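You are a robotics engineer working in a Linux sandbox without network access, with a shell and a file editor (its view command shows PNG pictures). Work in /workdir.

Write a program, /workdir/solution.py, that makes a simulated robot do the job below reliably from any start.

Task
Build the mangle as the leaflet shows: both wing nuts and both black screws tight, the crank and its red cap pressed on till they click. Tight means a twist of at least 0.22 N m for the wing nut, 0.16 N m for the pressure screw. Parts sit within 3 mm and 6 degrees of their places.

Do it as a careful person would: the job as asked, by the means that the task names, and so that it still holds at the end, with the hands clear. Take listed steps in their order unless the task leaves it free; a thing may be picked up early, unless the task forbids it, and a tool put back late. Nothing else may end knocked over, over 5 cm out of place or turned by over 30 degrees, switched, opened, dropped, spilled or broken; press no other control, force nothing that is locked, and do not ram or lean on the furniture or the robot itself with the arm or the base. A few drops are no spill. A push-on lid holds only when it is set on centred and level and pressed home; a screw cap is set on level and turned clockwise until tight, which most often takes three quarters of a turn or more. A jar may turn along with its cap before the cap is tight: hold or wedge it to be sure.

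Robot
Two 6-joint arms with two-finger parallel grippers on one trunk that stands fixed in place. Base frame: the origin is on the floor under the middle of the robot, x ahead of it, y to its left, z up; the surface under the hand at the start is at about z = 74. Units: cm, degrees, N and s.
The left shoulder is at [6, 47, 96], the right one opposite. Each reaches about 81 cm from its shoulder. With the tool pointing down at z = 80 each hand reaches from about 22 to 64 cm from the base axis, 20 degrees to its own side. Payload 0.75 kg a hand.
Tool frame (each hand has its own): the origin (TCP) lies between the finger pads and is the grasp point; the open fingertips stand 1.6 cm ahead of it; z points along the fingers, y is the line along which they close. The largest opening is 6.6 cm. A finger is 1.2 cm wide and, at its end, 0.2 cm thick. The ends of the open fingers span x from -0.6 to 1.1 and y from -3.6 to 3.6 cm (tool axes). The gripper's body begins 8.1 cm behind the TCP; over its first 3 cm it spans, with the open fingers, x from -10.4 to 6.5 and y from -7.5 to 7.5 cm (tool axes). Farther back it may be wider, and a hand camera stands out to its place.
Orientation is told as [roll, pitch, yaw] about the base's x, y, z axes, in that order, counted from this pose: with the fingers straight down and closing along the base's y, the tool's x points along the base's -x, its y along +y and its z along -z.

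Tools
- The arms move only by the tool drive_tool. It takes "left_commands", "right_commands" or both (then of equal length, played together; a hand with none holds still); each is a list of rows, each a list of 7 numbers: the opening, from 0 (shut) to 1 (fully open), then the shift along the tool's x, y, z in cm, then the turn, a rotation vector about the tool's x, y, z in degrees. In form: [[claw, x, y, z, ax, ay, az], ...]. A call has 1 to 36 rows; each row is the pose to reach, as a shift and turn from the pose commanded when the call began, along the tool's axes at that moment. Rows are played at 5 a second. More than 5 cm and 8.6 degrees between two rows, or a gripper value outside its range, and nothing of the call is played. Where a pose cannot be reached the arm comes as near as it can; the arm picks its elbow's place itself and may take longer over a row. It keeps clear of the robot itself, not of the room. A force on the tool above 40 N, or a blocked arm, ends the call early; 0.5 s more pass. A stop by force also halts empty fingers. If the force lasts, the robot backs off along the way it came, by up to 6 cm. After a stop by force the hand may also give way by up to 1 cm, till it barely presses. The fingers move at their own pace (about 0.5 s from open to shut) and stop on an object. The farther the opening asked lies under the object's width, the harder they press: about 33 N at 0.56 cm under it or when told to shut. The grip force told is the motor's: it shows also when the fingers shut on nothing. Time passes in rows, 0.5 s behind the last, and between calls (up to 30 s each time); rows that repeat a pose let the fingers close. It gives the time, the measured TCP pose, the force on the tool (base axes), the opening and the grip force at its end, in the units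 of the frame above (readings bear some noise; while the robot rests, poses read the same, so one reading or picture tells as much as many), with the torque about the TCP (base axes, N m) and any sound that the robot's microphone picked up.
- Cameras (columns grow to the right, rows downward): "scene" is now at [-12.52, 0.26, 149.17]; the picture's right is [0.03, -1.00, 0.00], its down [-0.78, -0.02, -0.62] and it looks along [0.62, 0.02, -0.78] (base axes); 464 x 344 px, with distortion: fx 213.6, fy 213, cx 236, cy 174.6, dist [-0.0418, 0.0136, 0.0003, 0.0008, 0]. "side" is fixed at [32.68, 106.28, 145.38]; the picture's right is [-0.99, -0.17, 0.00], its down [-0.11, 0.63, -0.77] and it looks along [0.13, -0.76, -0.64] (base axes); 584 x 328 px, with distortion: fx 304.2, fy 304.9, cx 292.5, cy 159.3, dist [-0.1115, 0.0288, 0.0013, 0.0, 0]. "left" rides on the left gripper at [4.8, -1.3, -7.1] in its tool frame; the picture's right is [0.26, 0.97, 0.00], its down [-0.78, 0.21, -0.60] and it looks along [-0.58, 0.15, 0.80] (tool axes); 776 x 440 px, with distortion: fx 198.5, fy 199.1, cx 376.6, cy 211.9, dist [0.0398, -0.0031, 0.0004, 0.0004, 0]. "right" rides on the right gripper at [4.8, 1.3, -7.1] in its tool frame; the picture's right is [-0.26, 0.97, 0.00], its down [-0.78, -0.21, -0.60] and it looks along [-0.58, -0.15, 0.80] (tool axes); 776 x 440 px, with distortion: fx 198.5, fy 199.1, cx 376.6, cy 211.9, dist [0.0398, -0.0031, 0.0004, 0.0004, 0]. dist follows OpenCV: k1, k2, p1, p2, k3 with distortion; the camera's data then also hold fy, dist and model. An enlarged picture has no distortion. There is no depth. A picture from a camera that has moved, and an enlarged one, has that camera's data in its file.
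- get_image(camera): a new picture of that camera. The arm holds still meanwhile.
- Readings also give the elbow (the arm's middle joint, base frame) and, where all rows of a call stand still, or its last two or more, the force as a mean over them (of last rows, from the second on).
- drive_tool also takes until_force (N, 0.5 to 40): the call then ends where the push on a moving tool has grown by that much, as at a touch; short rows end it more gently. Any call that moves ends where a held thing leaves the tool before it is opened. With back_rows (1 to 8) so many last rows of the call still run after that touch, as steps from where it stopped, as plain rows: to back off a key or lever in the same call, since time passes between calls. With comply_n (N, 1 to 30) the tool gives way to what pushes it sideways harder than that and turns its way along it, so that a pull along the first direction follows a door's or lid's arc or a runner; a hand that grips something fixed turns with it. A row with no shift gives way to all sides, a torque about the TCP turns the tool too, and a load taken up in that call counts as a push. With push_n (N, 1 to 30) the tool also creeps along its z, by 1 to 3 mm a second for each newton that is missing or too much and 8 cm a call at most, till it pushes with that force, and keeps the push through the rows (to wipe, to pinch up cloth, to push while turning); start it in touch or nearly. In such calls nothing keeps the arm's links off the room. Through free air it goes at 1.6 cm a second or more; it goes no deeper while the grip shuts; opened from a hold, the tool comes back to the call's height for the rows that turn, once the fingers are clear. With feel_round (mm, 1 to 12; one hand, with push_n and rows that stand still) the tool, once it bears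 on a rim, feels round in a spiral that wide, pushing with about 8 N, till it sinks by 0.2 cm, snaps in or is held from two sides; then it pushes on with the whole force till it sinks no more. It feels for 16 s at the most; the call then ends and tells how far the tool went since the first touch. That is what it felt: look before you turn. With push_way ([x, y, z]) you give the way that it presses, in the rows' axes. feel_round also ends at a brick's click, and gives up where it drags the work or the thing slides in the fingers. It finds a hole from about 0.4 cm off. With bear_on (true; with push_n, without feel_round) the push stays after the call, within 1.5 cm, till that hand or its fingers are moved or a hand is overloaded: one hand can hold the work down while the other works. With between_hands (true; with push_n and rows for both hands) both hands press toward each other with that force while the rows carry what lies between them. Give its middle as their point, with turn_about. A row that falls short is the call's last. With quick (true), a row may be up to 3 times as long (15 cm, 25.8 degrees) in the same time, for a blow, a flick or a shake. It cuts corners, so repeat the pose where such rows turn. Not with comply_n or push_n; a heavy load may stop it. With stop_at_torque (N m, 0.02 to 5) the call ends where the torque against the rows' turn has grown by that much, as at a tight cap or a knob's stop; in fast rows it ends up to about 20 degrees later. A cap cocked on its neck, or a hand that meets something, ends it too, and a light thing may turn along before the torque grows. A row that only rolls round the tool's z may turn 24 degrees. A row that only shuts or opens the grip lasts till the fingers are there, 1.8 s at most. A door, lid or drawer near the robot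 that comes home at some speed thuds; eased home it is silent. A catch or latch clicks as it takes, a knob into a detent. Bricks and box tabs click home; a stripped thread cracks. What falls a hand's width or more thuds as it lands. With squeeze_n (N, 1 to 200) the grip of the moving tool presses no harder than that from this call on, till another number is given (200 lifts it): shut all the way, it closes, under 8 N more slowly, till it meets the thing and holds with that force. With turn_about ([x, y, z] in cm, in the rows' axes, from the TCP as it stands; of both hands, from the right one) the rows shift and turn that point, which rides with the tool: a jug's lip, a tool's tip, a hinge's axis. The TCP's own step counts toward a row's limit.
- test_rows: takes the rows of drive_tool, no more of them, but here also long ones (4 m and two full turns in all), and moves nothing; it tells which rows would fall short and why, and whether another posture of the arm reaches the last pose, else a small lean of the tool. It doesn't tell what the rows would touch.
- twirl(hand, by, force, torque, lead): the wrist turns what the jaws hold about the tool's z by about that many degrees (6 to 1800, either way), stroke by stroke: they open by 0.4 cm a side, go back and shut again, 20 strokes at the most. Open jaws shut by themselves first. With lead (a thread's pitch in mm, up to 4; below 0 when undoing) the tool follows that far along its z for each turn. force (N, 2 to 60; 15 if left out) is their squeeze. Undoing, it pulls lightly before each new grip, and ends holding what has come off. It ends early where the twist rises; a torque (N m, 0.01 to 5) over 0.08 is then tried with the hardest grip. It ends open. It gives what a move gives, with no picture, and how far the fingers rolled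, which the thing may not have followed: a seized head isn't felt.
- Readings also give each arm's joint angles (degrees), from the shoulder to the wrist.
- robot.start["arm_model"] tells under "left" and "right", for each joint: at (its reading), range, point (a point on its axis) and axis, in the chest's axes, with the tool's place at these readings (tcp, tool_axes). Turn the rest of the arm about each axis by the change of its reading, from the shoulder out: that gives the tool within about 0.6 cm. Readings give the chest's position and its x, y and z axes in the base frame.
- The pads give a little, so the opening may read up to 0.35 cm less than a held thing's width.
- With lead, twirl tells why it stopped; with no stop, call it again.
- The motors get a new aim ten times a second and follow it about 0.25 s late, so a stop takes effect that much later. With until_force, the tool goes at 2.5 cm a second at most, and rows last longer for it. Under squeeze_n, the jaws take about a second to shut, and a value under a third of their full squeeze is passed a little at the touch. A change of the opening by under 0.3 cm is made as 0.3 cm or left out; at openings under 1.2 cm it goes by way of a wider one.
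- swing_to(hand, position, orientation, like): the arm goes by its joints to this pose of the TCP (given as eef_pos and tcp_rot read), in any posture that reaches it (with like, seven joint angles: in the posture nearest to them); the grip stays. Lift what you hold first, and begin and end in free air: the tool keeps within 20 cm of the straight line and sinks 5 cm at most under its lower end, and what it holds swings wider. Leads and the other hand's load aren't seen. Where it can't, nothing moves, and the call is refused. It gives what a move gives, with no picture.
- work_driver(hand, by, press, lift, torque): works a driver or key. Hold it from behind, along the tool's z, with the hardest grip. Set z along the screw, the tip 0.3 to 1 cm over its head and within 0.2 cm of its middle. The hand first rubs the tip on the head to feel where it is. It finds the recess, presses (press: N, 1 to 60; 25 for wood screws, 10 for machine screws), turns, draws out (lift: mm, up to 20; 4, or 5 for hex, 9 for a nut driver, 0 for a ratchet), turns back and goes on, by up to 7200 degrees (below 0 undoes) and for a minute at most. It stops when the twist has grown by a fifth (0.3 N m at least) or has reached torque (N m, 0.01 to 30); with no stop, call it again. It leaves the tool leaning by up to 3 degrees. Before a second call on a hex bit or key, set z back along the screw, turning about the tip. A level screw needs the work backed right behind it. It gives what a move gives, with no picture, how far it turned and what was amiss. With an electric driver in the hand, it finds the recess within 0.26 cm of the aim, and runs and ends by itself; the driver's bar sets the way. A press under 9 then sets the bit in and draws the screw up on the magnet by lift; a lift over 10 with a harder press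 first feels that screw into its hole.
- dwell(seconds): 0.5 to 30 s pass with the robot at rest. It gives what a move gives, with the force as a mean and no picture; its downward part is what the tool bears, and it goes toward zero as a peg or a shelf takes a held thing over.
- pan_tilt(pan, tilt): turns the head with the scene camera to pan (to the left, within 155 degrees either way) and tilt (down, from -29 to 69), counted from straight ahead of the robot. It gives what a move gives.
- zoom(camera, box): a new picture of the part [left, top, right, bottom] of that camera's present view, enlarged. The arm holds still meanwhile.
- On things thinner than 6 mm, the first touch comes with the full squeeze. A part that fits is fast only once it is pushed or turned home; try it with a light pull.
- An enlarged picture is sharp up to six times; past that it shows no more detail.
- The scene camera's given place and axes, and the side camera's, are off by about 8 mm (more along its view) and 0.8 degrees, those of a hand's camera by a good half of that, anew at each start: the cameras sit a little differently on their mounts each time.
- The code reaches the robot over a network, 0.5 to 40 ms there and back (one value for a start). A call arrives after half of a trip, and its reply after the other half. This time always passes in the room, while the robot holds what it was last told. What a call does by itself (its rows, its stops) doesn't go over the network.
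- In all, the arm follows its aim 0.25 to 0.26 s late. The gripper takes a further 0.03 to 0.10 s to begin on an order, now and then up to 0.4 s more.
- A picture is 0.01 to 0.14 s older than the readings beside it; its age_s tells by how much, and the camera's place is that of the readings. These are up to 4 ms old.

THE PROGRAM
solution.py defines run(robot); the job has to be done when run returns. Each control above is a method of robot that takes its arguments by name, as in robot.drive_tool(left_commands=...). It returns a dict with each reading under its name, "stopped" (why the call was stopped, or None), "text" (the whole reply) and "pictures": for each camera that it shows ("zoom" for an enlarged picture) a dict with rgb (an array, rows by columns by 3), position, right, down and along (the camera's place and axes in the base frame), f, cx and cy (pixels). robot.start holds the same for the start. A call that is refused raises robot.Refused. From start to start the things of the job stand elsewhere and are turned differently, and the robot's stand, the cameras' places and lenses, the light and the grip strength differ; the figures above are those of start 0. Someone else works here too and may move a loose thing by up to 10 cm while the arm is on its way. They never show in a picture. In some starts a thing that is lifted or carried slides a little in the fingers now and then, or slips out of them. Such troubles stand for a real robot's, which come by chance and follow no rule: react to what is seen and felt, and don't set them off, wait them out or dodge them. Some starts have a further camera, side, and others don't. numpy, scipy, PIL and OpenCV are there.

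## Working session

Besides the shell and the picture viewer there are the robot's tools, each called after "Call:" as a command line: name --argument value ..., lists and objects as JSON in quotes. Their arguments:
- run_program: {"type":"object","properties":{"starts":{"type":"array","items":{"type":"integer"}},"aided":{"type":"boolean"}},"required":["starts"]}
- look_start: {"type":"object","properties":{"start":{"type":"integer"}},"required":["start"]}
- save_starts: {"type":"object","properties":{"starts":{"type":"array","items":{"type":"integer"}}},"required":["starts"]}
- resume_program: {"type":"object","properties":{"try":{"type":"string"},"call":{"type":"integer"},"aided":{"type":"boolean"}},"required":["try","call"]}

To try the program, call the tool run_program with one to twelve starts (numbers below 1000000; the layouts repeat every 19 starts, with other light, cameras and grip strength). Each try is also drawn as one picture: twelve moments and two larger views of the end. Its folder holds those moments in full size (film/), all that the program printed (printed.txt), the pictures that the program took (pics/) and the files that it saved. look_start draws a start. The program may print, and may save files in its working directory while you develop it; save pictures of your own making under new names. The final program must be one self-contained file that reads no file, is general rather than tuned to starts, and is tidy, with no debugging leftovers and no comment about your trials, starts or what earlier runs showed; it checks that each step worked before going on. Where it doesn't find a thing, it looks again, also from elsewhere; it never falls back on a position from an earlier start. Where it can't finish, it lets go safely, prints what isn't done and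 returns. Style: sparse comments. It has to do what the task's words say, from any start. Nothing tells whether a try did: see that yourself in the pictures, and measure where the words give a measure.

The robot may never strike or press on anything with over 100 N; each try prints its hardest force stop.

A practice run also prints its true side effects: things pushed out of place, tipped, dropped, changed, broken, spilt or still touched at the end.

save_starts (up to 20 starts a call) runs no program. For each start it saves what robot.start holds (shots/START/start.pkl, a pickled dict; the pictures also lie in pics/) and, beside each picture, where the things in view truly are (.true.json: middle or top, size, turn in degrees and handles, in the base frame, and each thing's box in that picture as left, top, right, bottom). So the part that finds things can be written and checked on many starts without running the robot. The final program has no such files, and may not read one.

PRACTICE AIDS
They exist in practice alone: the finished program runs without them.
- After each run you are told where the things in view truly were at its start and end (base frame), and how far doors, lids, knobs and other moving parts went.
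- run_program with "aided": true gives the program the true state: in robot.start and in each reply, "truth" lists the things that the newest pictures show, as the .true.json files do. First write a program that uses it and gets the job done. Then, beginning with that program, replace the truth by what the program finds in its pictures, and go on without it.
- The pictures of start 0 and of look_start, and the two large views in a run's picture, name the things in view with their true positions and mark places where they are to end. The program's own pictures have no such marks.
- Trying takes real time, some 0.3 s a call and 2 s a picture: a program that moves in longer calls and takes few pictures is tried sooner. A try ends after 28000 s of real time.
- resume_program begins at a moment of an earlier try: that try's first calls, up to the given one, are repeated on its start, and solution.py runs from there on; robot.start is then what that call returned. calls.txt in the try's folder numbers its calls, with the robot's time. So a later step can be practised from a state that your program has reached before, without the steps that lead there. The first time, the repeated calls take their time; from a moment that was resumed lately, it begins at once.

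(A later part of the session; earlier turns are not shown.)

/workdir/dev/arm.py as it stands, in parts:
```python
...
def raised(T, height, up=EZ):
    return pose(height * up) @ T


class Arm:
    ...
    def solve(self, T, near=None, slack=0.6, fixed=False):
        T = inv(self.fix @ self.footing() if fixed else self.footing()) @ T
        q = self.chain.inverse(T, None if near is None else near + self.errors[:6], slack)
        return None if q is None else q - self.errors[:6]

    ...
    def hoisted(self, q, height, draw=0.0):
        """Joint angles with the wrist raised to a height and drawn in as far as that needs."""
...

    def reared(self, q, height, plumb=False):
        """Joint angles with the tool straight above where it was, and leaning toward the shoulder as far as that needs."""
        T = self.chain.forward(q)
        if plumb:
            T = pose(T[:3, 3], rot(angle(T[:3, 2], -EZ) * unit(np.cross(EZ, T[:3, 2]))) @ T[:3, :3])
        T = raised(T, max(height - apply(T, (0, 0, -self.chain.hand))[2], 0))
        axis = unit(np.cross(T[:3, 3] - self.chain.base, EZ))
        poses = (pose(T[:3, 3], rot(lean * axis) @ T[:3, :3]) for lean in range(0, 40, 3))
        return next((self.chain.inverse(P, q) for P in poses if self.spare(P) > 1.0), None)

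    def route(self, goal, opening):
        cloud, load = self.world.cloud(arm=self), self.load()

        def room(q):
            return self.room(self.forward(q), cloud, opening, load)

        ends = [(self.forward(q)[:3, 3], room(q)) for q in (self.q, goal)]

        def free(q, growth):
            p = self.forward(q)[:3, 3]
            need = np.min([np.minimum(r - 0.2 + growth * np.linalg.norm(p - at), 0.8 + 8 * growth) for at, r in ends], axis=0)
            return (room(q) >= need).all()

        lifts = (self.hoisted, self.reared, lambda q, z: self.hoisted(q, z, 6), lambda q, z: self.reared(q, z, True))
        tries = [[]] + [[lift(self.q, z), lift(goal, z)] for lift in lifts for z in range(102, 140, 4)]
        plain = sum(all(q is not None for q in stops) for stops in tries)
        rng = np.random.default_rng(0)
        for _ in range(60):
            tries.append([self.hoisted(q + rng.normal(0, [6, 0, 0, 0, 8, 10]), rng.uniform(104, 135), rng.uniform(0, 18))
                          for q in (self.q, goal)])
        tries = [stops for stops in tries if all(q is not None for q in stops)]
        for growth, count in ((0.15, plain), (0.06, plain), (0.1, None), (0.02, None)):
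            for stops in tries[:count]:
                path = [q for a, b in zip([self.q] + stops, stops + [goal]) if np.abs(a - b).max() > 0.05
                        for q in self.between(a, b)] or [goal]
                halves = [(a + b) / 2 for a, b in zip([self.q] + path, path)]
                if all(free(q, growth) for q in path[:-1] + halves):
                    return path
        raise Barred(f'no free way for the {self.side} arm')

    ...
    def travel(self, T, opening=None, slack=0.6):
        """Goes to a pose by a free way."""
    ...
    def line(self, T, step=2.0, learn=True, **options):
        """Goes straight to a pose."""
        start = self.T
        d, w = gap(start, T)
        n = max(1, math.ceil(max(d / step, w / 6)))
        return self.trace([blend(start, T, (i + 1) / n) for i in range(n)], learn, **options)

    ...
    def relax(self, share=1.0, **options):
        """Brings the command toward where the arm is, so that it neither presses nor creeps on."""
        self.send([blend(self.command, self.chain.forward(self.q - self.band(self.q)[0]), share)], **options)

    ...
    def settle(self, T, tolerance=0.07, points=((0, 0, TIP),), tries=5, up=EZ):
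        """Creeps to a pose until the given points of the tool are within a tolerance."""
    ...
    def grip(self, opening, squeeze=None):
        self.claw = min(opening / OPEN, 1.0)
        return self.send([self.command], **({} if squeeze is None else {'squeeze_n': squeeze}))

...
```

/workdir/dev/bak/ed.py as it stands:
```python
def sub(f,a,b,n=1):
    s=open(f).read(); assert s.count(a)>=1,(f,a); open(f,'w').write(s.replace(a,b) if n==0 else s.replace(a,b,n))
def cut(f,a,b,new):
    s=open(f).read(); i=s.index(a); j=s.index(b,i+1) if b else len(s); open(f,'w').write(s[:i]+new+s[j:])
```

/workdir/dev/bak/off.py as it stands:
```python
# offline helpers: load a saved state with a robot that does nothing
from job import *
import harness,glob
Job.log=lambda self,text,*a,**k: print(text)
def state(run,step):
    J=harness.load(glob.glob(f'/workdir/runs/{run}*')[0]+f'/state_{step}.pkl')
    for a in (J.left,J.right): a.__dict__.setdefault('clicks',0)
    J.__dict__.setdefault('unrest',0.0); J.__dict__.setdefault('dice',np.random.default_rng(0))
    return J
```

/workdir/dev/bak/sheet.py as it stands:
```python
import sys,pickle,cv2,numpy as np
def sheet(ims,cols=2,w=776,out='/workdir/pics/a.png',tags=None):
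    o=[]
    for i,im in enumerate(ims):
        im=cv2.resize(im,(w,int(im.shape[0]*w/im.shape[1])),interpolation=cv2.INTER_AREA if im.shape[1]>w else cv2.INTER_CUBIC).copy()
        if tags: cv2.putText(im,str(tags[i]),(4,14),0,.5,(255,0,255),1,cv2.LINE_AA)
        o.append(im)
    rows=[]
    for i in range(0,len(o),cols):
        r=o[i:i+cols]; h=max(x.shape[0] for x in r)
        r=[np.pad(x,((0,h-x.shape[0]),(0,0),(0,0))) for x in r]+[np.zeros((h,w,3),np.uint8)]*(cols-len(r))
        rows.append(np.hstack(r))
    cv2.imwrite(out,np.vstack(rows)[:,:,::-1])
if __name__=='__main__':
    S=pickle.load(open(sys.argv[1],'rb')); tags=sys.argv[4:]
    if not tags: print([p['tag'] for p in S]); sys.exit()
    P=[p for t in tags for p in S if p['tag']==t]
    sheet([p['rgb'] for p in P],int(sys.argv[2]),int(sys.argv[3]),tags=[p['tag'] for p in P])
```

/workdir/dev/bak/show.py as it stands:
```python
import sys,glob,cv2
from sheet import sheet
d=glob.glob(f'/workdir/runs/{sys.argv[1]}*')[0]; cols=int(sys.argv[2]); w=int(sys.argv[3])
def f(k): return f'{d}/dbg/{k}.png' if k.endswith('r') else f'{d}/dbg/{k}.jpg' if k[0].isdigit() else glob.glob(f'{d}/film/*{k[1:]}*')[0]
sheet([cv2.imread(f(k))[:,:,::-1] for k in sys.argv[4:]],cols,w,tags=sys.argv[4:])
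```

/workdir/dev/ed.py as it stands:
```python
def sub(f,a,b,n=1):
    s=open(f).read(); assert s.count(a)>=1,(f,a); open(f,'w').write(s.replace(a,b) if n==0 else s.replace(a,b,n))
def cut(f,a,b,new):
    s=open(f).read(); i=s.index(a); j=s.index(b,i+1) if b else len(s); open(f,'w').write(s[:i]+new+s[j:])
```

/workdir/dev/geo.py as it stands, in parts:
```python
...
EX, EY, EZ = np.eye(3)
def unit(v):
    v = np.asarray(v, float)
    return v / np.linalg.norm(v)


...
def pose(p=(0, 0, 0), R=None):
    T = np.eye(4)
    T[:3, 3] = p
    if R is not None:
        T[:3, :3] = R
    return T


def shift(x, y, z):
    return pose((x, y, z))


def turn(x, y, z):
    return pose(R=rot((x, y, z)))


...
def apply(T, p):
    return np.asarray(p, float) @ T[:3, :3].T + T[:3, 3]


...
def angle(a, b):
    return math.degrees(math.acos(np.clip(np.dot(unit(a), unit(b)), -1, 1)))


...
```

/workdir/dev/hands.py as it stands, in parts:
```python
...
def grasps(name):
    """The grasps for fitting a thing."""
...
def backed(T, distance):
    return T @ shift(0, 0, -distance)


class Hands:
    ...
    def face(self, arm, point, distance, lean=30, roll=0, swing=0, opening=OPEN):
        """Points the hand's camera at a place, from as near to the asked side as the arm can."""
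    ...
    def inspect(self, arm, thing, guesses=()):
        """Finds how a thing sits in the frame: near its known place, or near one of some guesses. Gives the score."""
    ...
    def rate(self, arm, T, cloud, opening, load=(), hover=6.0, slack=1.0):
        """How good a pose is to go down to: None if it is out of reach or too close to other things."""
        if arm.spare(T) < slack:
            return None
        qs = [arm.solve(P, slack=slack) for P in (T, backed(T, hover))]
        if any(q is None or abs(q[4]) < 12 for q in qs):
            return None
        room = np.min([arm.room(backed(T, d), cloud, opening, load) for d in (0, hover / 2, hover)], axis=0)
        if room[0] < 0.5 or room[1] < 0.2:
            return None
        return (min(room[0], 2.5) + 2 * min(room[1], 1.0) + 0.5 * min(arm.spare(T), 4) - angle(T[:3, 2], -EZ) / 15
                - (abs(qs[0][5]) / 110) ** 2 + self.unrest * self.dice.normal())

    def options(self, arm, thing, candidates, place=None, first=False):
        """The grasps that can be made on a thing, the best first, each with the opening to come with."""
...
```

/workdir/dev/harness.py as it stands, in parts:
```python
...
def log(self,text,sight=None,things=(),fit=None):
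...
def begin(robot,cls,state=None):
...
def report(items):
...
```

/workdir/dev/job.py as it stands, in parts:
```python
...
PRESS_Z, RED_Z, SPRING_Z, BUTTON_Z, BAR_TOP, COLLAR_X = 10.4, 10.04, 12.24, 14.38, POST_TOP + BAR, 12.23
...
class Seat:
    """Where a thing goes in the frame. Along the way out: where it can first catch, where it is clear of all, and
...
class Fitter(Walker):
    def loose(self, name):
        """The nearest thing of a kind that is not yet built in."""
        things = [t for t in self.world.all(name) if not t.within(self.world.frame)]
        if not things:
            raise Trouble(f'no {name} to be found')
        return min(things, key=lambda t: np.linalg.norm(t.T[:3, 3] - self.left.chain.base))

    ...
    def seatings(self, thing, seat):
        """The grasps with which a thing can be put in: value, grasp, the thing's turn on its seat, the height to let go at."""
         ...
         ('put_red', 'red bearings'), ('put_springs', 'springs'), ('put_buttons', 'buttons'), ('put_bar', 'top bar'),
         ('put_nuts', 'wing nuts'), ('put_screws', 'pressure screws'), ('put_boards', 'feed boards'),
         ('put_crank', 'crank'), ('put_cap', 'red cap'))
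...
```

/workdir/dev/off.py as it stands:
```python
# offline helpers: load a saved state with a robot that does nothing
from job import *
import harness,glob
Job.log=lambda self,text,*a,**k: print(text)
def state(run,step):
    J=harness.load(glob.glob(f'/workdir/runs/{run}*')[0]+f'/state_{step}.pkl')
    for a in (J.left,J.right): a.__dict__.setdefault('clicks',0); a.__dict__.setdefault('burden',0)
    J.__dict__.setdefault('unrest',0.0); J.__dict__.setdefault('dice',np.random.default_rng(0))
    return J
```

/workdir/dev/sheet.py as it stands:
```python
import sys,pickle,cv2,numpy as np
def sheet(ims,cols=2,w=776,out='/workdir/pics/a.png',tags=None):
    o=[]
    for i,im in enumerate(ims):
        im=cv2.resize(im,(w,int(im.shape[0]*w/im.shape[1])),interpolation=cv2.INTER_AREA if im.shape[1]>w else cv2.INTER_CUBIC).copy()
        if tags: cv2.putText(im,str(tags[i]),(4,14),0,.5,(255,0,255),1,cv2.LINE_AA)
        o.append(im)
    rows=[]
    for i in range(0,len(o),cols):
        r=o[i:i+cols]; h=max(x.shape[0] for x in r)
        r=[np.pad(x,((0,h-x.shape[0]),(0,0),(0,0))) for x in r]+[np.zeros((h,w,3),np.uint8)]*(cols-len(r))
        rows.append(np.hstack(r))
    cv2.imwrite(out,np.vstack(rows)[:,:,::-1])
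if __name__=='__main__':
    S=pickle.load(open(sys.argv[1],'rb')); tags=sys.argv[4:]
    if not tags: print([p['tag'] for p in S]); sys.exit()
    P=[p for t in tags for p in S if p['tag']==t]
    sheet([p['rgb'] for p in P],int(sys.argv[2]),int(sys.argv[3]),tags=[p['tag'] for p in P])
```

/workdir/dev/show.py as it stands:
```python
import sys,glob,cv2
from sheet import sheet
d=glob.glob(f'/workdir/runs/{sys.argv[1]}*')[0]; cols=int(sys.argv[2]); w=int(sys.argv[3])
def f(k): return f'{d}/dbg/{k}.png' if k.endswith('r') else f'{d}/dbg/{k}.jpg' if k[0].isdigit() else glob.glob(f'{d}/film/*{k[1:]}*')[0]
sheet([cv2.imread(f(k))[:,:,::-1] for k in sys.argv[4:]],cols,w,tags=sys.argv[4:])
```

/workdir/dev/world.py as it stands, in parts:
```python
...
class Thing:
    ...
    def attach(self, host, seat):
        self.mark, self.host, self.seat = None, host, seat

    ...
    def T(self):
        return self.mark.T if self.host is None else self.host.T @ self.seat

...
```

```bash
cd /workdir/dev; sed -n '/^class Kind/,$p' shapes.py | cut -c1-200 | head -120
```

```text
class Kind:
    """A sort of thing: its shape, the colour to look for, the turn after which it repeats, its heights at rest."""

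    def __init__(self, shape, colour, period, count=1, heights=(0.0,), tumbles=True):
        self.shape, self.colour, self.period, self.count = shape, colour, period, count
        self.low, self.high = shape.vertices.min(0), shape.vertices.max(0)
        self.size = np.linalg.norm((self.high - self.low)[:2]) / 2
        self.boxes = [(s.min(0), s.max(0)) for s in (shape.solids if self.size > 5 else [shape.vertices])]
        grid = np.stack(np.meshgrid(*[np.linspace(a + 0.05, b - 0.05, math.ceil((b - a) / 1.1) + 1)
                                      for a, b in zip(self.low, self.high)]), -1).reshape(-1, 3)
        points = np.vstack([shape.vertices, shape.points, grid[shape.contains(grid)]])
        self.cloud = points[np.unique(np.round(points / 0.6), axis=0, return_index=True)[1]]
        self.rests = [shift(0, 0, TABLE + height) for height in heights]
        if tumbles:
            hulls = [ConvexHull(solid) for solid in shape.solids]
            centre = np.average([h.points[h.vertices].mean(0) for h in hulls], 0, [h.volume for h in hulls])
            self.rests += resting_poses(shape, centre, period)
        self.on_table = [n for n, T in enumerate(self.rests) if apply(T, shape.vertices)[:, 2].min() < TABLE + 0.1]


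SCREW_X, SCREW_REST = 3.05, 0.6
KINDS = {
    'frame': Kind(frame_shape(), 'green', 180, tumbles=False),
    'top bar': Kind(Shape(*bar_parts(), step=0.15, colours='green'), 'green', 180),
    'blue roller': Kind(roller_shape('blue', 12.4), 'blue', 180, 1, (2.8, 2.0), False),
    'drive roller': Kind(roller_shape('cream', 15.3), 'cream', 360, 1, (2.8, 2.0), False),
    'rack': Kind(Shape(mirrored([box(4.6, 6.4, -6.3, 6.3, 0, 1.8)], 0) + [box(-4.6, 4.6, -0.6, 0.6, 0, 0.7)],
                       colours='wood'), 'wood', 180, tumbles=False),
    'board': Kind(board_shape(), 'wood', 360, 2),
    'pan': Kind(pan_shape(), 'white', 180),
    'block': Kind(Shape([box(-5, 5, -2, 2, 0, 3)], step=0.15, colours='wood'), 'wood', 180, tumbles=False),
    'screw': Kind(screw_shape(), 'black', 60, 2, (SCREW_REST,)),
    'crank': Kind(crank_shape(), 'green', 360),
    'red bearing': Kind(Shape([s * (1, 1, -1) + (0, 0, 2.2) for s in cheeks()]
                              + [lathe([(2.19, 0.6), (3.2, 0.6), (3.4, 0.4)])], step=0.1, colours='red'), 'red', 180, 2),
    'cap': Kind(Shape([lathe([(0, 1.07), (1.25, 1.07), (1.36, 0.9), (1.45, 0.5)], n=24)], step=0.08, colours='red',
                      creases=False), 'red', 0),
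    'brass bearing': Kind(Shape(cheeks(), step=0.1, colours='brass'), 'brass', 180, 2),
    'button': Kind(Shape([lathe([(0.72, 1.1), (1.4, 1.1), (1.5, 1.0)], n=24), lathe([(0, 0.42), (0.2, 0.62), (0.72, 0.62)])],
                         [ring(0, 0, 1.501, 1.03)], step=0.08, colours='brass', creases=False), 'brass', 0, 2),
    'spring': Kind(Shape([lathe([(0, 0.85), (0.12, 0.97), (2.7, 0.97), (2.82, 0.85)], n=24)], step=0.08, colours='steel',
                         creases=False), 'steel', 0, 2),
    'wing nut': Kind(nut_shape(), 'steel', 180, 2),
}
TOPPED_FRAME = frame_shape(True)
```

```bash
cd /workdir/dev; sed -n '/    def search/,$p' world.py | cut -c1-200; grep -n "    def \|^class \|^def " world.py | tr '\n' ' ' | sed 's/  */ /g'
```

```text
    def search(self, sight, thing, middle, half):
        """Looks for a thing however it lies, on the table or on another, and takes the best match as its place; gives the score."""
        found = []
        for lift, rest in product((0, 1.7), thing.kind.rests):
            score, fit = self.find(sight, thing.kind, middle, half, self.parts_of(thing), rest=shift(0, 0, lift) @ rest)
            T = grounded(sight.camera @ fit.T, sight.camera[:3, 3], fit.rest) if fit else None
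            if score > 0.3 and (not lift or thing.name != 'frame' and self.touches(thing, T)):
                found.append((score * (1 + 0.08 * (rest[2, 2] > 0.99) - 0.03 * lift), score, T))
        _, score, T = max(found, key=lambda f: f[0], default=(0, 0.0, thing.T))
        thing.lay(T @ turn(0, 0, 180) if thing.name == 'frame' and T[0, 1] < 0 else T)
        return score

    def find_perch(self, sight, thing):
        """Fits a thing that may lean on others in all its freedom."""
        kind, others = thing.kind, self.screens(sight, self.parts_of(thing))
        X, middle = inv(sight.camera) @ thing.T, shift(*kind.shape.middle)
        a, b = np.minimum(120 / (kind.high - kind.low)[1::-1], 20)
        fits = [refine(sight.view, kind.shape, X @ middle @ turn(*tilt, 0) @ inv(middle), spread(0.8, 0.8, 0.8, a, b, 5), others, (20, 10, 5, 3))
                for tilt in ((0, 0), (a, 0), (-a, 0), (0, b), (0, -b))]
        fit = max(fits, key=lambda f: f.score)
        if fit.score > self.polish(sight, kind, thing.T, others).score + 0.08:
            thing.lay(sight.camera @ fit.T)

    def note(self, sight, thing, fit):
        """Records a sighting of a thing on the table, and betters the calibration with all sightings."""
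        X = sight.lens @ fit.T
        A = carry(inv(X))
        ray = np.r_[inv(fit.T)[:3, 3], 0, 0, 0] * (0.002 + 0.015 / thing.kind.size)
        cover = np.linalg.inv(fit.info / 6 + np.eye(6) * 1e-3) + A @ SLOP @ A.T + np.outer(ray, ray)
        self.sightings.append((sight.rig, sight.q, X, A, np.linalg.inv(cover), thing.mark))

    def sighted(self, mark):
        return any(s[5] is mark for s in self.sightings)

    def calibrate(self, rounds=2):
        rigs, marks = ({id(s[k]): s[k] for s in self.sightings} for k in (0, 5))
        sizes = [len(r.sigmas) for r in rigs.values()] + [3] * len(marks)
        where = {key: np.arange(a, a + n) for key, a, n in zip([*rigs, *marks], np.cumsum([0] + sizes), sizes)}
        for _ in range(rounds):
            H, g = np.eye(sum(sizes)) * 1e-3, np.zeros(sum(sizes))
            for key, rig in rigs.items():
                H[where[key], where[key]] += 1 / rig.sigmas ** 2
                g[where[key]] -= rig.errors / rig.sigmas ** 2
            for rig, q, X, A, W, mark in self.sightings:
                r = untwist(inv(mark.T) @ rig.forward(q) @ X)
                across = carry(pose(R=mark.T[:3, :3].T))[:, [0, 1, 5]]
                J, i = np.c_[A @ rig.rates(q), -across], np.r_[where[id(rig)], where[id(mark)]]
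                JW = J.T @ W / math.sqrt(1 + r @ W @ r / 16)
                H[np.ix_(i, i)] += JW @ J
                g[i] -= JW @ r
            doubt = np.linalg.inv(H)
            x = doubt @ g
            for key, rig in rigs.items():
                rig.errors, rig.doubt = rig.errors + x[where[key]], doubt[np.ix_(where[key], where[key])]
            for key, mark in marks.items():
                dx, dy, yaw = x[where[key]]
                mark.T = pose(mark.T[:3, 3] + (dx, dy, 0), rot((0, 0, yaw)) @ mark.T[:3, :3])

    def take_stock(self, sight, groups=LARGE + SMALL, middle=np.array([48.0, 22.0]), half=(26, 72)):
        """Finds the things that are not yet known."""
        for group in groups:
            while True:
                names = [n for n in group if len(self.all(n)) < KINDS[n].count]
                tries = [(*self.find(sight, KINDS[n], middle, half), n) for n in names if n != 'drive roller']
                for blue in self.all('blue roller') if names == ['drive roller'] else []:
                    yaws = yaw_of(blue.T) + np.array([0, 180])
                    tries = [(*self.find(sight, KINDS[names[0]], apply(blue.T, (0, k * 7.5, 0)), 2, yaws=yaws), names[0])
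                             for k in (1, -1)]
                score, fit, name = max(tries, key=lambda t: t[0], default=(0, None, None))
                if score < 0.3:
                    break
                self.add(sight, name, fit)

    def add(self, sight, name, fit):
        T = grounded(sight.camera @ fit.T, sight.camera[:3, 3], fit.rest)
        if name == 'frame' and T[0, 1] < 0:
            T, fit.T, fit.info = T @ turn(0, 0, 180), fit.T @ turn(0, 0, 180), carry(turn(0, 0, 180)) @ fit.info @ carry(turn(0, 0, 180))
        thing = Thing(name, T)
        self.things.append(thing)
        self.note(sight, thing, fit)
        if name == 'block':
            for k in (1, -1):
                self.things.append(Thing('screw', T))
                self.things[-1].attach(thing, shift(k * SCREW_X, 0, SCREW_REST))
        if name == 'drive roller' and self.all('blue roller'):
            self.things.append(Thing('rack', levelled(pose((T + self.all('blue roller')[0].T)[:3, 3] / 2, T[:3, :3]), shift(0, 0, TABLE))))
        return thing
13:class Trouble(Exception): 17:class Lost(Exception): 21:class Bump(Exception): 25:class Barred(Trouble): 29:class Mark: 32: def __init__(self, T): 36:class Thing: 39: def __init__(self, name, T): 45: def lay(self, T): 48: def attach(self, host, seat): 52: def T(self): 55: def within(self, other): 58: def carried_by(self, arm): 62:class Head: 66: def __init__(self): 69: def forward(self, told): 72: def rates(self, told): 76:class Sight: 79: def __init__(self, view, rig, q, lens, screens=()): 83: def camera(self): 87:def levelled(T, like): 92:def grounded(T, eye, like): 97:def stitch(whole, tiles, scale=8.0, low=(16, -58), high=(94, 104)): 121:def table_tint(view, camera): 131:class World: 132: def __init__(self): 137: def all(self, name):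 141: def frame(self): 144: def parts_of(self, thing): 147: def screens(self, sight, skip=()): 152: def outline_table(self, sight): 157: def lines(out, distances, along, slope): 170: def cloud(self, skip=(), arm=None): 175: def inland(self, points): 181: def outline_leaflet(self, sight): 196: def leeway(self, sight, X, shift_sigma, yaw_sigma): 204: def polish(self, sight, kind, T, others, spread_cm=0.6): 211: def track(self, sight, thing, prior, radius): 220: def find(self, sight, kind, middle, half, skip=(), yaws=None, rest=None): 249: def touches(self, thing, T): 252: def search(self, sight, thing, middle, half): 264: def find_perch(self, sight, thing): 275: def note(self, sight, thing, fit): 283: def sighted(self, mark): 286: def calibrate(self, rounds=2): 310: def take_stock(self, sight, groups=LARGE + SMALL, middle=np.array([48.0, 22.0]), half=(26, 72)): 325: def add(self, sight, name, fit): 
```

```bash
cd /workdir/dev; cat > t46.py <<'EOF'
from off import *
J=state('054_start4','walk_frame'); a=J.left; w=J.world
print(a.q,a.chain.limits.T)
b=J.loose('brass bearing'); v,G,o=J.options(a,b,grasps(b.name))[0]
g=a.solve(backed(b.T@G,6)); print(g)
for z in (102,110,118):
    print(z,a.hoisted(a.q,z),a.reared(a.q,z,True),a.hoisted(g,z))
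EOF
python t46.py; sed -n '/    def find(/,/    def search/p' world.py | cut -c1-200
```

```text
[ 16.7  11.5 148.8 176.   21.    5. ] [[-175. -104.    2. -175. -105. -175.]
 [ 175.   70.  178.  175.  126.  175.]]
[58.85 40.5  74.03  2.78 63.73 48.92]
102 [ 16.7   -3.15 147.15 162.89   4.87  18.32] None [58.85 40.5  74.03  2.78 63.73 48.92]
110 None None [58.85 35.18 68.48  2.59 74.59 49.47]
118 None None [58.85 32.92 56.96  2.5  88.35 50.08]
    def find(self, sight, kind, middle, half, skip=(), yaws=None, rest=None):
        """The likeliest thing of a kind in a stretch of table: its score and its fit."""
        others, rest = self.screens(sight, skip), kind.rests[0] if rest is None else rest
        shape, half = kind.shape, np.broadcast_to(half, 2).astype(float)
        period = kind.period if abs(rest[2, 2]) > 0.99 else 360
        step = 0 if not period else 30 if kind.size < 2.5 else 15 if kind.size < 6 else 8
        angles = [0] if not period else np.arange(0, period, step) if yaws is None else yaws
        centre = apply(rest, shape.middle)
        plan = Plan(sight.view, sight.camera, middle, half + 1.5 * kind.size + 3, centre[2], 8 if kind.size < 6 else 3, others)
        mass = cv2.GaussianBlur(plan.like(kind.colour) * plan.known, (0, 0), min(0.4 * kind.size, 2) * plan.scale)
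        cells, found = np.ceil(half / 7).astype(int), []
        for cell in np.ndindex(*cells):
            at, reach = middle[:2] + half * ((2 * np.array(cell) + 1) / cells - 1), (half / cells).max()
            a, b = (np.maximum((at + k * reach - plan.corner) * plan.scale, 0).astype(int) for k in (-1, 1))
            if mass[a[1]:b[1] + 1, a[0]:b[0] + 1].max() > 0.1:
                poses = [flat(*at, 0, yaw) @ shift(-centre[0], -centre[1], 0) @ rest for yaw in angles]
                tries = sorted((plan.match(shape, T, reach) for T in poses), key=lambda m: -m[0])
                found += [m for m in tries[:3] if self.inland(m[1][:3, 3])[0] > 0]
        best = (0.0, None)
        for _, T in sorted(found, key=lambda m: -m[0])[:5]:
            poses = [pose(T[:3, 3], rot((0, 0, a * step)) @ T[:3, :3]) for a in ((-0.33, 0, 0.33) if step else (0,))]
            fill, T = max((plan.match(shape, P, 0.3 * kind.size + 0.5) for P in poses), key=lambda m: m[0])
            fit = self.polish(sight, kind, T, others, 0.3 + 0.03 * kind.size)
            fit.fill, fit.rest = fill, rest
            score = math.sqrt(max(fill, 0) * fit.score)
            if score > best[0]:
                best = (score, fit)
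        return best

    def touches(self, thing, T):
        return cKDTree(self.cloud(self.parts_of(thing))).query(apply(T, thing.kind.cloud))[0].min() < 0.9

    def search(self, sight, thing, middle, half):
```

```bash
cd /workdir/dev; python - <<'EOF'
from ed import *
f='arm.py'
sub(f,'''    def reared(self, q, height, plumb=False):''','''    def reared(self, q, height):''')
sub(f,'''        if plumb:
            T = pose(T[:3, 3], rot(angle(T[:3, 2], -EZ) * unit(np.cross(EZ, T[:3, 2]))) @ T[:3, :3])
''','')
sub(f,", lambda q, z: self.reared(q, z, True))",")")
sub('hands.py',"if any(q is None or abs(q[4]) < 12 for q in qs):","if any(q is None or abs(q[4]) < 12 or abs(q[3]) > 125 for q in qs):")
EOF
cd ../runs; for d in 0[345]*; do if grep -q "left the tool" $d/log.txt 2>/dev/null; then echo "== $d takes: $(grep -c ' take ' $d/log.txt)"; grep -B1 -A1 "left the tool" $d/log.txt | grep -v "^--" | sed 's/miss.*//; s/drive_tool stopped=stopped//; s/: the held.*//' | paste - - - | cut -c1-170; fi; done; for d in 04[789]* 054*; do echo -n "$d $(grep -c ' take ' $d/log.txt); "; done; grep -h -i "slid\|slip" 054*/texts.txt | sort | uniq -c | head -5
```

```text
== 048_start1 takes: 6
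[52 93s] take pan right 	  [54]  in row 1 (right hand)	[54 94s] recover pan near [ 65.69 -12.85  74.  ]
== 052_start3 takes: 1
[958 1300s] take board left 	  [960]  in row 18 (left hand)	[960 1306s] recover board near [54.37 29.63 74.  ]
== 054_start4 takes: 23
[172 271s] take brass bearing left 	  [174]  in row 4 (left hand)	[174 274s] recover brass bearing near [32.94  1.15 74.  ]
[748 1035s] take screw left 	  [749]  in row 2 (left hand)	[749 1036s] recover screw near [40.12 12.07 74.6 ]
== 054_start6 takes: 10
[75 135s] take pan left 	  [77]  in row 10 (left hand)	[77 139s] recover pan near [32.68 24.31 74.  ]
047_start0 5; 048_start1 6; 048_start2 21; 049_start3 29; 049_start4 3; 054_start4 23; 054_start5 4; 054_start6 10; 054_start7 3; 
```

```bash
cd /workdir/dev; ./lg 054_start4 "saved put_rollers" > /tmp/l; grep -a "stack" ../runs/054_start4/log.txt | sed 's/frame \[[^|]*|//; s/white drip pan[^|]*|//; s/brass bearing[^|]*|//g' | cut -c1-330 | awk '!s[substr($0,index($0,"stack"))]++' | tail -12 | sed 's/ bearing//g; s/pressure//g; s/roller//g;s/  */ /g'
```

```text
[258 366s] stack drip pan -0.06 -0.13 2.60 t0 | drive 1.39 -0.00 6.40 t90 | brass 10.45 -0.16 5.70 t0
[281 395s] stack drip pan -0.06 -0.13 2.60 t0 | drive 1.39 -0.00 6.40 t90 | rolle 0.15 0.17 10.30 t90 | brass 10.45 -0.16 5.70 t0
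[307 427s] stack drip pan -0.06 -0.13 2.60 t0 | drive 1.39 -0.00 6.40 t90 | rolle 0.15 0.17 10.30 t90 | sliding bearin -10.55 0.13 11.60 t8 | brass 10.45 -0.16 5.70 t0
[333 455s] stack drip pan -0.06 -0.13 2.60 t0 | drive 1.30 -0.04 6.40 t90 | rolle 0.02 0.22 10.30 t90 | sliding bearin -10.64 0.09 11.60 t8 | sliding bearin 10.42 -0.07 11.60 t8
[357 481s] stack drip pan -0.06 -0.13 2.60 t0 | drive 1.30 -0.04 6.40 t90 | rolle 0.02 0.22 10.30 t90 | sliding bearin -10.64 0.09 11.60 t5 | coil spring -10.60 -0.00 13.50 t5 | sliding bearin 10.42 -0.07 11.60 t3
[412 542s] stack drip pan -0.06 -0.13 2.60 t0 | drive 1.30 -0.04 6.40 t90 | rolle 0.02 0.22 10.30 t90 | sliding bearin -10.64 0.09 11.60 t5 | coil spring -10.60 -0.00 13.50 t5 | sliding bearin 10.42 -0.07 11.60 t5 | coil spring 10.58 -0.22 13.50 t5
[438 577s] stack drip pan -0.06 -0.13 2.60 t0 | drive 1.30 -0.04 6.40 t90 | rolle 0.02 0.22 10.30 t90 | sliding bearin -10.64 0.09 11.60 t5 | coil spring -10.60 -0.00 13.50 t5 | spring button -10.57 -0.09 15.00 t5 | sliding bearin 10.42 -0.07 11.60 t6 | coil spring 10.58 -0.22 13.50 t6
[463 607s] stack drip pan -0.06 -0.13 2.60 t0 | drive 1.30 -0.04 6.40 t90 | rolle 0.02 0.22 10.30 t90 | sliding bearin -10.55 0.13 11.60 t5 | coil spring -10.60 -0.00 13.50 t5 | spring button -10.57 -0.09 15.00 t5 | sliding bearin 10.51 -0.04 11.60 t6 | coil spring 10.58 -0.22 13.50 t6 | spring button 10.53 -0
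[490 641s] stack drip pan -0.06 -0.13 2.60 t0 | drive 1.30 -0.04 6.40 t90 | rolle 0.02 0.22 10.30 t90 | top bar -0.04 0.09 17.90 t0 | sliding bearin -10.64 0.09 11.60 t6 | coil spring -10.57 -0.09 13.50 t6 | spring button -10.53 -0.19 15.00 t6 | sliding bearin 10.51 -0.04 11.60 t7 | coil spring 10.58 -0.22 13.
[590 797s] stack drip pan -0.06 -0.13 2.60 t0 | drive 1.30 -0.04 6.40 t90 | rolle 0.02 0.22 10.30 t90 | top bar -0.04 0.09 17.90 t0 | sliding bearin -10.60 -0.00 11.60 t6 | coil spring -10.57 -0.09 13.50 t6 | spring button -10.53 -0.19 15.00 t6 | sliding bearin 10.51 -0.04 11.60 t7 | coil spring 10.58 -0.22 13
[690 951s] stack drip pan -0.06 -0.13 2.60 t0 | drive 1.30 -0.04 6.40 t90 | rolle 0.02 0.22 10.30 t90 | top bar -0.04 0.09 17.90 t0 | sliding bearin -10.60 -0.00 11.60 t7 | coil spring -10.57 -0.09 13.50 t7 | spring button -10.53 -0.19 15.00 t7 | sliding bearin 10.51 -0.04 11.60 t7 | coil spring 10.58 -0.22 13
[739 1020s] stack drip pan -0.06 -0.13 2.60 t0 | drive 1.30 -0.04 6.40 t90 | rolle 0.02 0.22 10.30 t90 | top bar -0.04 0.09 17.90 t0 | sliding bearin -10.60 -0.00 11.60 t7 | coil spring -10.57 -0.09 13.50 t7 | spring button -10.53 -0.19 15.00 t7 | sliding bearin 10.51 -0.04 11.60 t7 | coil spring 10.58 -0.22 1
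```

```bash
cd /workdir/dev; ls ../runs/047_start0 | head -20; sed -n '/^def cheeks/,/^def [a-z_]*(/p;/^def frame_shape/,/return/p;/^def roller_shape/,/return/p' shapes.py | cut -c1-190; grep -n "^SLOT\|^WALL\|^FLOOR\|^POST" shapes.py; grep -n "red bearing\|spring\|button" ../runs/054_start4/log.txt | grep -a "<" | sed 's/\[[-0-9. e]*\]//g' | cut -c1-80 | tr '\n' ';' | sed 's/  */ /g' | cut -c1-1800
```

```text
calls.txt
dbg
film
film.png
log.txt
pics
printed.txt
solution.py
state_put_boards.pkl
state_put_cap.pkl
state_put_crank.pkl
texts.txt
def frame_shape(topped=False):
    half = [slab(9.8, 11.2, [(0.82, SLOT_FOOT), (4.6, SLOT_FOOT), (4.6, 12.6), (1.5, 12.6), (0.82, 11.83)]),
            box(9.8, 11.2, 1.5, 4.6, 12.6, POST_TOP - 0.1),
            slab(9.8, 11.2, [(4.6, SLOT_FOOT), (8.6, 6.63), (8.6, BRACKET_TOP), (4.6, BRACKET_TOP)]),
            lathe([(BRACKET_TOP, 0.3), (8.6, 0.3), (8.75, 0.16)], WALL_X, BRACKET_PIN_Y, 12)]
    wall = mirrored(half, 1) + [slab(9.8, 11.2, [(-6.35, FLOOR), (6.35, FLOOR), (4.6, SLOT_FOOT), (-4.6, SLOT_FOOT)]),
                                box(8.62, 8.92, -5.16, 5.16, FLOOR, 2.15)]
    solids = mirrored(wall, 0) + mirrored([box(-8.92, 8.92, 5.16, 5.46, FLOOR, 2.15)], 1)
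    solids.append(np.vstack([box(-12.17, 12.17, -7.41, 7.41, 0.48, 1.48), box(-12.05, 12.05, -7.3, 7.3, 0.36, FLOOR)]))
    for k in (1, -1):
        solids.append(lathe([(POST_TOP - 0.1, 0.38), (19.48, 0.38), (19.63, 0.24)], k * WALL_X, k * STUD_Y, 12))
        solids.append(lathe([(POST_TOP - 0.1, 0.37), (17.5, 0.37), (17.65, 0.23)], k * WALL_X, -k * STUD_Y, 12))
    more, holes = ([s + (0, 0, POST_TOP) for s in part] if topped else [] for part in bar_parts())
    return Shape(solids + more, holes, step=0.25, only=lambda p: p[:, 2] > 0.9,
def cheeks():
    """A bearing: two notched flanges and the web between them."""
    r, zc = 0.66, 1.82
    arc = [(r * math.cos(a), zc - r * math.sin(a)) for a in np.radians([0, 30, 60, 90])]
    half = [slab(0.79, 1.18, [(0.98, 2.2), (1.9, 2.2), (1.9, 0), (r, 0), (r, 1.86)])]
    half += [slab(0.79, 1.18, [a, b, (b[0], 0), (a[0], 0)]) for a, b in zip(arc, arc[1:])]
    return mirrored(mirrored(half, 1), 0) + [box(-0.79, 0.79, -0.745, 0.745, 0.01, 1.08)]


def lying(profile, n=24):
def roller_shape(colour, end):
    body = lying([(-8.5, 1.9), (-8.4, 2.0), (8.4, 2.0), (8.5, 1.9)])
    steel = [lying([(-12.4, 0.48), (-12.28, 0.6), (end - 0.12, 0.6), (end, 0.48)], 16)]
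    if end > 13:
        steel += [lying([(a, r), (b, r)], 16) for a, b, r in ((-9.0, -8.5, 1.0), (8.5, 9.0, 1.0), (11.85, 12.45, 0.9))]
    return Shape([body] + steel, step=0.15, colours=[colour] + ['steel'] * len(steel))
44:WALL_X, STUD_Y, POST_TOP, STUD_TOP = 10.5, 3.1, 16.6, 19.6
45:FLOOR, SLOT_FOOT, BRACKET_TOP, BRACKET_PIN_Y, BAR = 1.6, 4.6, 7.2, 6.8, 1.15
184:[283 402s] spot red bearing 0.72 edges 0.62 <59>;187:[291 412s] holds red bearing 0.63 0.63 <61>;189:[294 414s] holds red bearing 0.64 0.64 <63>;201:[307 427s] inspect red bearing 0.47 n 223 off of <65>;206:[309 431s] spot red bearing 0.70 edges 0.59 <66>;209:[317 440s] holds red bearing 0.64 0.64 <68>;211:[320 442s] holds red bearing 0.62 0.63 <70>;223:[333 455s] inspect red bearing 0.56 n 248 off of <72>;229:[335 459s] spot spring 0.67 edges 0.57 <73>;232:[345 470s] holds spring 0.54 0.56 <75>;234:[348 473s] holds spring 0.64 0.64 <77>;242:[357 481s] inspect spring 0.65 n 60 off of <79>;247:[360 487s] spot spring 0.59 edges 0.48 <80>;251:[371 497s] search spring 0.63 <81>;253:[373 500s] spot spring 0.59 edges 0.49 <82>;255:[380 507s] holds spring 0.48 0.58 <83>;257:[388 520s] spot spring 0.67 edges 0.59 <84>;260:[399 532s] holds spring 0.57 0.59 <86>;262:[402 534s] holds spring 0.55 0.58 <88>;270:[412 542s] inspect spring 0.59 n 48 off of <90>;276:[414 546s] spot button 0.73 edges 0.64 <91>;279:[423 556s] holds button 0.62 0.65 <93>;281:[426 558s] holds button 0.65 0.66 <95>;292:[438 577s] inspect button 0.67 n 173 off of <97>;297:[440 582s] spot button 0.77 edges 0.68 <98>;300:[450 592s] holds button 0.55 0.61 <100>;302:[453 594s] holds button 0.67 0.75 <102>;311:[463 607s] inspect button 0.67 n 152 off of <104>;
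```

```bash
cd /workdir/dev; python show.py 054_start4 2 640 72r 90r 104r 97r; ./lg 054_start4 "saved put_red" | grep -a "inspect\|search\|recover\|spot spring\|holds spring\|note\|fetch" | head -24 | cut -c1-150
```

```text
[333 455s] fetch spring lean 24 height 0.0
[335 459s] spot spring 0.67 edges 0.57 <73>
[345 470s] holds spring 0.54 [0.07 0.01 0.01 -0.02 0.46 -0.01] 0.56 [0.15 0. 0.04 -0.22 -1.55 0.01] <75>
[348 473s] holds spring 0.64 [-0.01 -0. -0.01 0.14 -0.02 -0.05] 0.64 [-0.13 0.01 0.25 0.1 -2.98 -0.05] <77>
[357 481s] inspect spring 0.65 n 60 off [-0.01 -0.09 -0.29] [-0.17 -0.2 -0.16] of [0.65] <79>
[360 487s] spot spring 0.59 edges 0.48 <80>
[367 495s] recover spring near [33.98 -1.27 74. ]
[370 497s] search spring 0.69 [37.4 -8.02 74. ] [0. 0. 1.]
[371 497s] search spring 0.63 [37.54 -7.99 74. ] [0. 0. 1.] <81>
[373 500s] spot spring 0.59 edges 0.49 <82>
[380 507s] holds spring 0.48 [0.03 -0.03 -0.01 0.21 0.38 -0.04] 0.58 [0.17 -0.01 -0.07 0.95 -2.31 -0.07] <83>
[385 512s] fetch spring lean 0 height 0.0
[388 520s] spot spring 0.67 edges 0.59 <84>
[399 532s] holds spring 0.57 [0.11 0. 0.02 -0.06 0.64 0.03] 0.59 [0.18 -0.01 0.1 -1.42 -3.17 0.08] <86>
[402 534s] holds spring 0.55 [0.01 0. -0.02 -0.03 0.11 0.03] 0.58 [0.06 -0.01 0.11 -0.61 -1.77 0.04] <88>
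[412 542s] inspect spring 0.59 n 48 off [0.06 -0.07 -0.16] [2.65 1.96 0.17] of [0.59] <90>
[412 542s] fetch button lean 12 height 0.0
[438 577s] inspect button 0.67 n 173 off [0.02 -0.15 -0.03] [1.78 -0.33 -0.04] of [0.67] <97>
[438 577s] fetch button lean 24 height 0.0
[463 607s] inspect button 0.67 n 152 off [0.1 -0.33 -0.08] [1.26 0.16 -0.04] of [0.67] <104>
[463 607s] fetch top bar lean 0 height 0.0
[490 641s] inspect top bar 0.70 n 882 off [0.02 0.11 -0.03] [0.45 -0.34 0.02] of [0.7] <111>
[505 661s] fetch wing nut lean 0 height 0.0
[607 818s] fetch wing nut lean 0 height 0.0
```

View /workdir/pics/a.png

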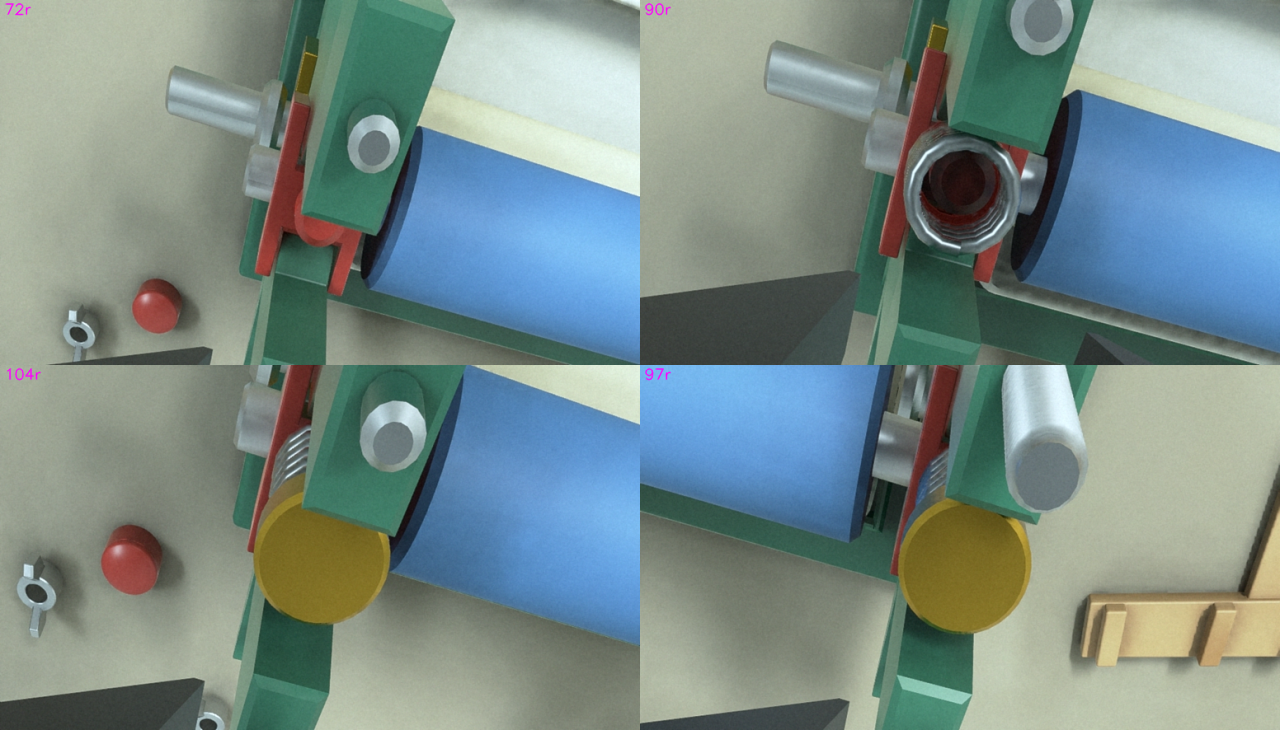

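```bash
cd /workdir/dev; sed -n '/^\[360 /,/^\[367 /p' ../runs/054_start4/log.txt | cut -c1-200 | grep -v stack; cat > /workdir/solution.py <<'EOF'
import sys; sys.path.insert(0,'/workdir/dev')
from job import *
import harness
def st(J,tag):
    r=J.robot.get_image(camera='left')
    J.log(tag+' '+' | '.join(x for x in harness.report(r['truth']).split(' | ') if x[:4] in('roll','slid','coil','spri')))
def nudge(J,b,k,y):
    arm,frame=J.left,J.world.frame
    seat=Seat(shift(k*WALL_X,0,BUTTON_Z),0.72,6.3,0.4)
    v,G,spin,h=max(J.seatings(b,seat),key=lambda s:s[0]-angle(s[1][:3,2],-EZ)/10)
    G=turn(0,0,spin)@G
    arm.travel(raised(frame.T@seat.T@G,5),3.4)
    J.inspect(arm,b)
    T=frame.T@pose(b.seat[:3,3])@G
    arm.line(raised(T,1.2)); arm.settle(raised(T,1.0),0.08,tries=3); arm.line(T,0.5); arm.settle(T,0.08,tries=2)
    arm.claw=0; arm.relax(0.6,squeeze_n=20); st(J,'gripped')
    goal=frame.T@shift(0,y,0)@seat.T@G
    arm.line(goal,0.1,False); arm.settle(goal,0.06,tries=2); J.log(f'at {frame.T[:3,:3].T@(arm.T-goal)[:3,3]} f {arm.force}'); st(J,'moved')
    arm.relax(); arm.grip(2.9); st(J,'opened')
    arm.line(raised(arm.T,4)); b.attach(frame,seat.T); J.inspect(arm,b); st(J,'left')
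@harness.guard
def run(robot):
    J=harness.begin(robot,Job,'/workdir/runs/054_start4/state_put_buttons.pkl')
    bs=sorted(J.world.all('button'),key=lambda b:b.seat[0,3])
    st(J,'start')
    nudge(J,bs[1],1,0.2)
    nudge(J,bs[0],-1,0.2)
    J.face(J.left,apply(J.world.frame.T,(0,0,12)),28)
    for i in range(5):
        J.robot.dwell(seconds=30); st(J,'wait')
EOF
```

```text
[360 487s] spot spring 0.59 edges 0.48 <80>
[365 492s] take spring right miss [ 0.11  0.04  0.07 -0.16  0.2  -0.02] opening 1.8 settle [0.27, 0.04]
[367 495s] recover spring near [33.98 -1.27 74.  ]
```

Call:
resume_program --try "054_start4" --call 463 --aided true

```text
start 4: the program ran to its end; ended at 788 s after 52 calls; force stops 0; side effects: none; picture: runs/055_start4/film.png
truly, at the start (base frame, cm): mangle frame middle [54.4, 21.8, 83.8], turned -94.0 degrees; drip pan middle [64.5, -14.8, 75.0], turned -90.0 degrees; drive roller middle [53.2, 40.0, 76.8], turned -95.0 degrees; pressure roller middle [52.3, 47.7, 76.8], turned -95.0 degrees; top bar middle [36.6, 20.3, 75.3], turned -84.0 degrees; brass bearing middle [32.1, 2.5, 75.1], turned -102.0 degrees; sliding bearing middle [37.9, 3.7, 75.7], turned -82.0 degrees; coil spring middle [44.6, -7.9, 75.4], turned -87.0 degrees; spring button middle [34.3, -8.2, 74.7], turned -63.0 degrees; feed board middle [47.1, 56.3, 74.5], turned -3.0 degrees; brass bearing middle [32.7, -2.7, 75.1], turned -77.0 degrees; sliding bearing middle [39.5, -1.2, 75.7], turned -90.0 degrees; coil spring middle [40.1, -13.5, 75.4], turned -98.0 degrees; spring button middle [35.7, -12.8, 74.7], turned -68.0 degrees; feed board middle [47.9, 67.3, 74.5], turned 11.0 degrees; wing nut middle [48.8, 0.0, 75.0], turned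 -18.0 degrees
truly, at the end (base frame, cm): mangle frame middle [44.0, 22.6, 83.8], turned -111.0 degrees; drip pan middle [43.9, 22.7, 76.6], turned -111.0 degrees; drive roller middle [43.5, 21.4, 80.4], turned 159.0 degrees; pressure roller middle [44.2, 22.5, 84.3], turned 159.0 degrees; top bar middle [43.7, 78.0, 75.3], turned 15.0 degrees; brass bearing middle [47.8, 32.5, 79.7], turned -111.0 degrees; sliding bearing middle [47.9, 32.4, 85.6], turned -111.0 degrees; coil spring middle [47.7, 32.4, 87.5], turned -51.0 degrees; spring button middle [47.6, 32.4, 89.0], turned -27.0 degrees; feed board middle [47.1, 56.3, 74.5], turned -3.0 degrees; brass bearing middle [40.2, 13.0, 79.7], turned -111.0 degrees; sliding bearing middle [40.2, 12.8, 85.6], turned -111.0 degrees; coil spring middle [40.0, 12.9, 87.5], turned -7.0 degrees; spring button middle [39.8, 12.9, 89.0], turned -30.0 degrees; feed board middle [47.9, 67.3, 74.5], turned 11.0 degrees; wing nut middle [48.8, 0.0, 75.0], turned -18.0 degrees
real 128
```

```bash
cd /workdir/dev; ./lg 055 | sed 's/sliding bearin/red/g; s/coil spring/spr/g; s/spring button/but/g' >/dev/null; grep -av "locate\|stack" ../runs/055*/log.txt | sed 's/sliding bearin/red/g; s/coil spring/spr/g; s/spring button/but/g; s/ 1[0135]\.[0-9]0 t/ t/g; s/  */ /g' | cut -c1-220
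```

```text
[464 607s] start red -10.55 0.13 t5 | spr -10.60 -0.00 t5 | but -10.57 -0.09 t5 | red 10.51 -0.04 t6 | spr 10.58 -0.22 t6 | but 10.53 -0.35 t6
[467 609s] inspect button 0.66 n 156 off [ 0.09 -0.3 -0.13] [ 1.3 0.01 -0.05] of [0.66] <2>
[474 614s] gripped red -10.55 0.13 t5 | spr -10.60 -0.00 t5 | but -10.57 -0.09 t5 | red 10.51 -0.04 t6 | spr 10.58 -0.22 t6 | but 10.53 -0.35 t6
[477 618s] at [ 0.01 -0.02 0.02] f [-2.7 2.6 -0.5]
[478 618s] moved red -10.55 0.13 t4 | spr -10.60 -0.00 t4 | but -10.48 -0.06 t4 | red 10.51 -0.04 t1 | spr 10.48 0.06 t2 | but 10.44 0.15 t6
[481 619s] opened red -10.55 0.13 t5 | spr -10.60 -0.00 t5 | but -10.57 -0.09 t5 | red 10.51 -0.04 t7 | spr 10.49 -0.26 t7 | but 10.56 -0.44 t7
[484 620s] inspect button 0.66 n 155 off [ 0.05 -0.33 -0.12] [ 1.4 0.15 -0.01] of [0.66] <4>
[485 620s] left red -10.55 0.13 t5 | spr -10.60 -0.00 t5 | but -10.57 -0.09 t5 | red 10.51 -0.04 t7 | spr 10.49 -0.26 t7 | but 10.56 -0.44 t7
[488 623s] inspect button 0.68 n 186 off [ 0.04 -0.15 -0.14] [ 1.31 -0.4 -0.1 ] of [0.68] <6>
[493 627s] gripped red -10.55 0.13 t5 | spr -10.48 -0.06 t5 | but -10.44 -0.15 t5 | red 10.51 -0.04 t7 | spr 10.49 -0.26 t7 | but 10.56 -0.44 t7
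[496 630s] at [ 0.12 -0.01 0. ] f [-3.1 0.5 -0.1]
[497 630s] moved red -10.55 0.13 t1 | spr -10.45 0.16 t2 | but -10.40 0.29 t5 | red 10.51 -0.04 t7 | spr 10.49 -0.26 t7 | but 10.53 -0.35 t7
[500 632s] opened red -10.55 0.13 t5 | spr -10.48 -0.06 t5 | but -10.44 -0.15 t5 | red 10.51 -0.04 t7 | spr 10.49 -0.26 t7 | but 10.56 -0.44 t7
[503 633s] inspect button 0.69 n 186 off [ 0.09 -0.17 -0.14] [ 1.57 -0.32 -0.11] of [0.69] <8>
[504 633s] left red -10.55 0.13 t5 | spr -10.48 -0.06 t5 | but -10.44 -0.15 t5 | red 10.51 -0.04 t7 | spr 10.49 -0.26 t7 | but 10.56 -0.44 t7
[507 666s] wait red -10.55 0.13 t5 | spr -10.48 -0.06 t5 | but -10.44 -0.15 t5 | red 10.51 -0.04 t7 | spr 10.49 -0.26 t7 | but 10.56 -0.44 t7
[509 696s] wait red -10.55 0.13 t5 | spr -10.48 -0.06 t5 | but -10.44 -0.15 t5 | red 10.51 -0.04 t7 | spr 10.49 -0.26 t7 | but 10.56 -0.44 t7
[511 727s] wait red -10.55 0.13 t5 | spr -10.48 -0.06 t5 | but -10.44 -0.15 t5 | red 10.51 -0.04 t7 | spr 10.49 -0.26 t7 | but 10.56 -0.44 t7
[513 758s] wait red -10.55 0.13 t5 | spr -10.48 -0.06 t5 | but -10.44 -0.15 t5 | red 10.51 -0.04 t7 | spr 10.49 -0.26 t7 | but 10.56 -0.44 t7
[515 788s] wait red -10.55 0.13 t5 | spr -10.48 -0.06 t5 | but -10.44 -0.15 t5 | red 10.51 -0.04 t7 | spr 10.49 -0.26 t7 | but 10.56 -0.44 t7
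```

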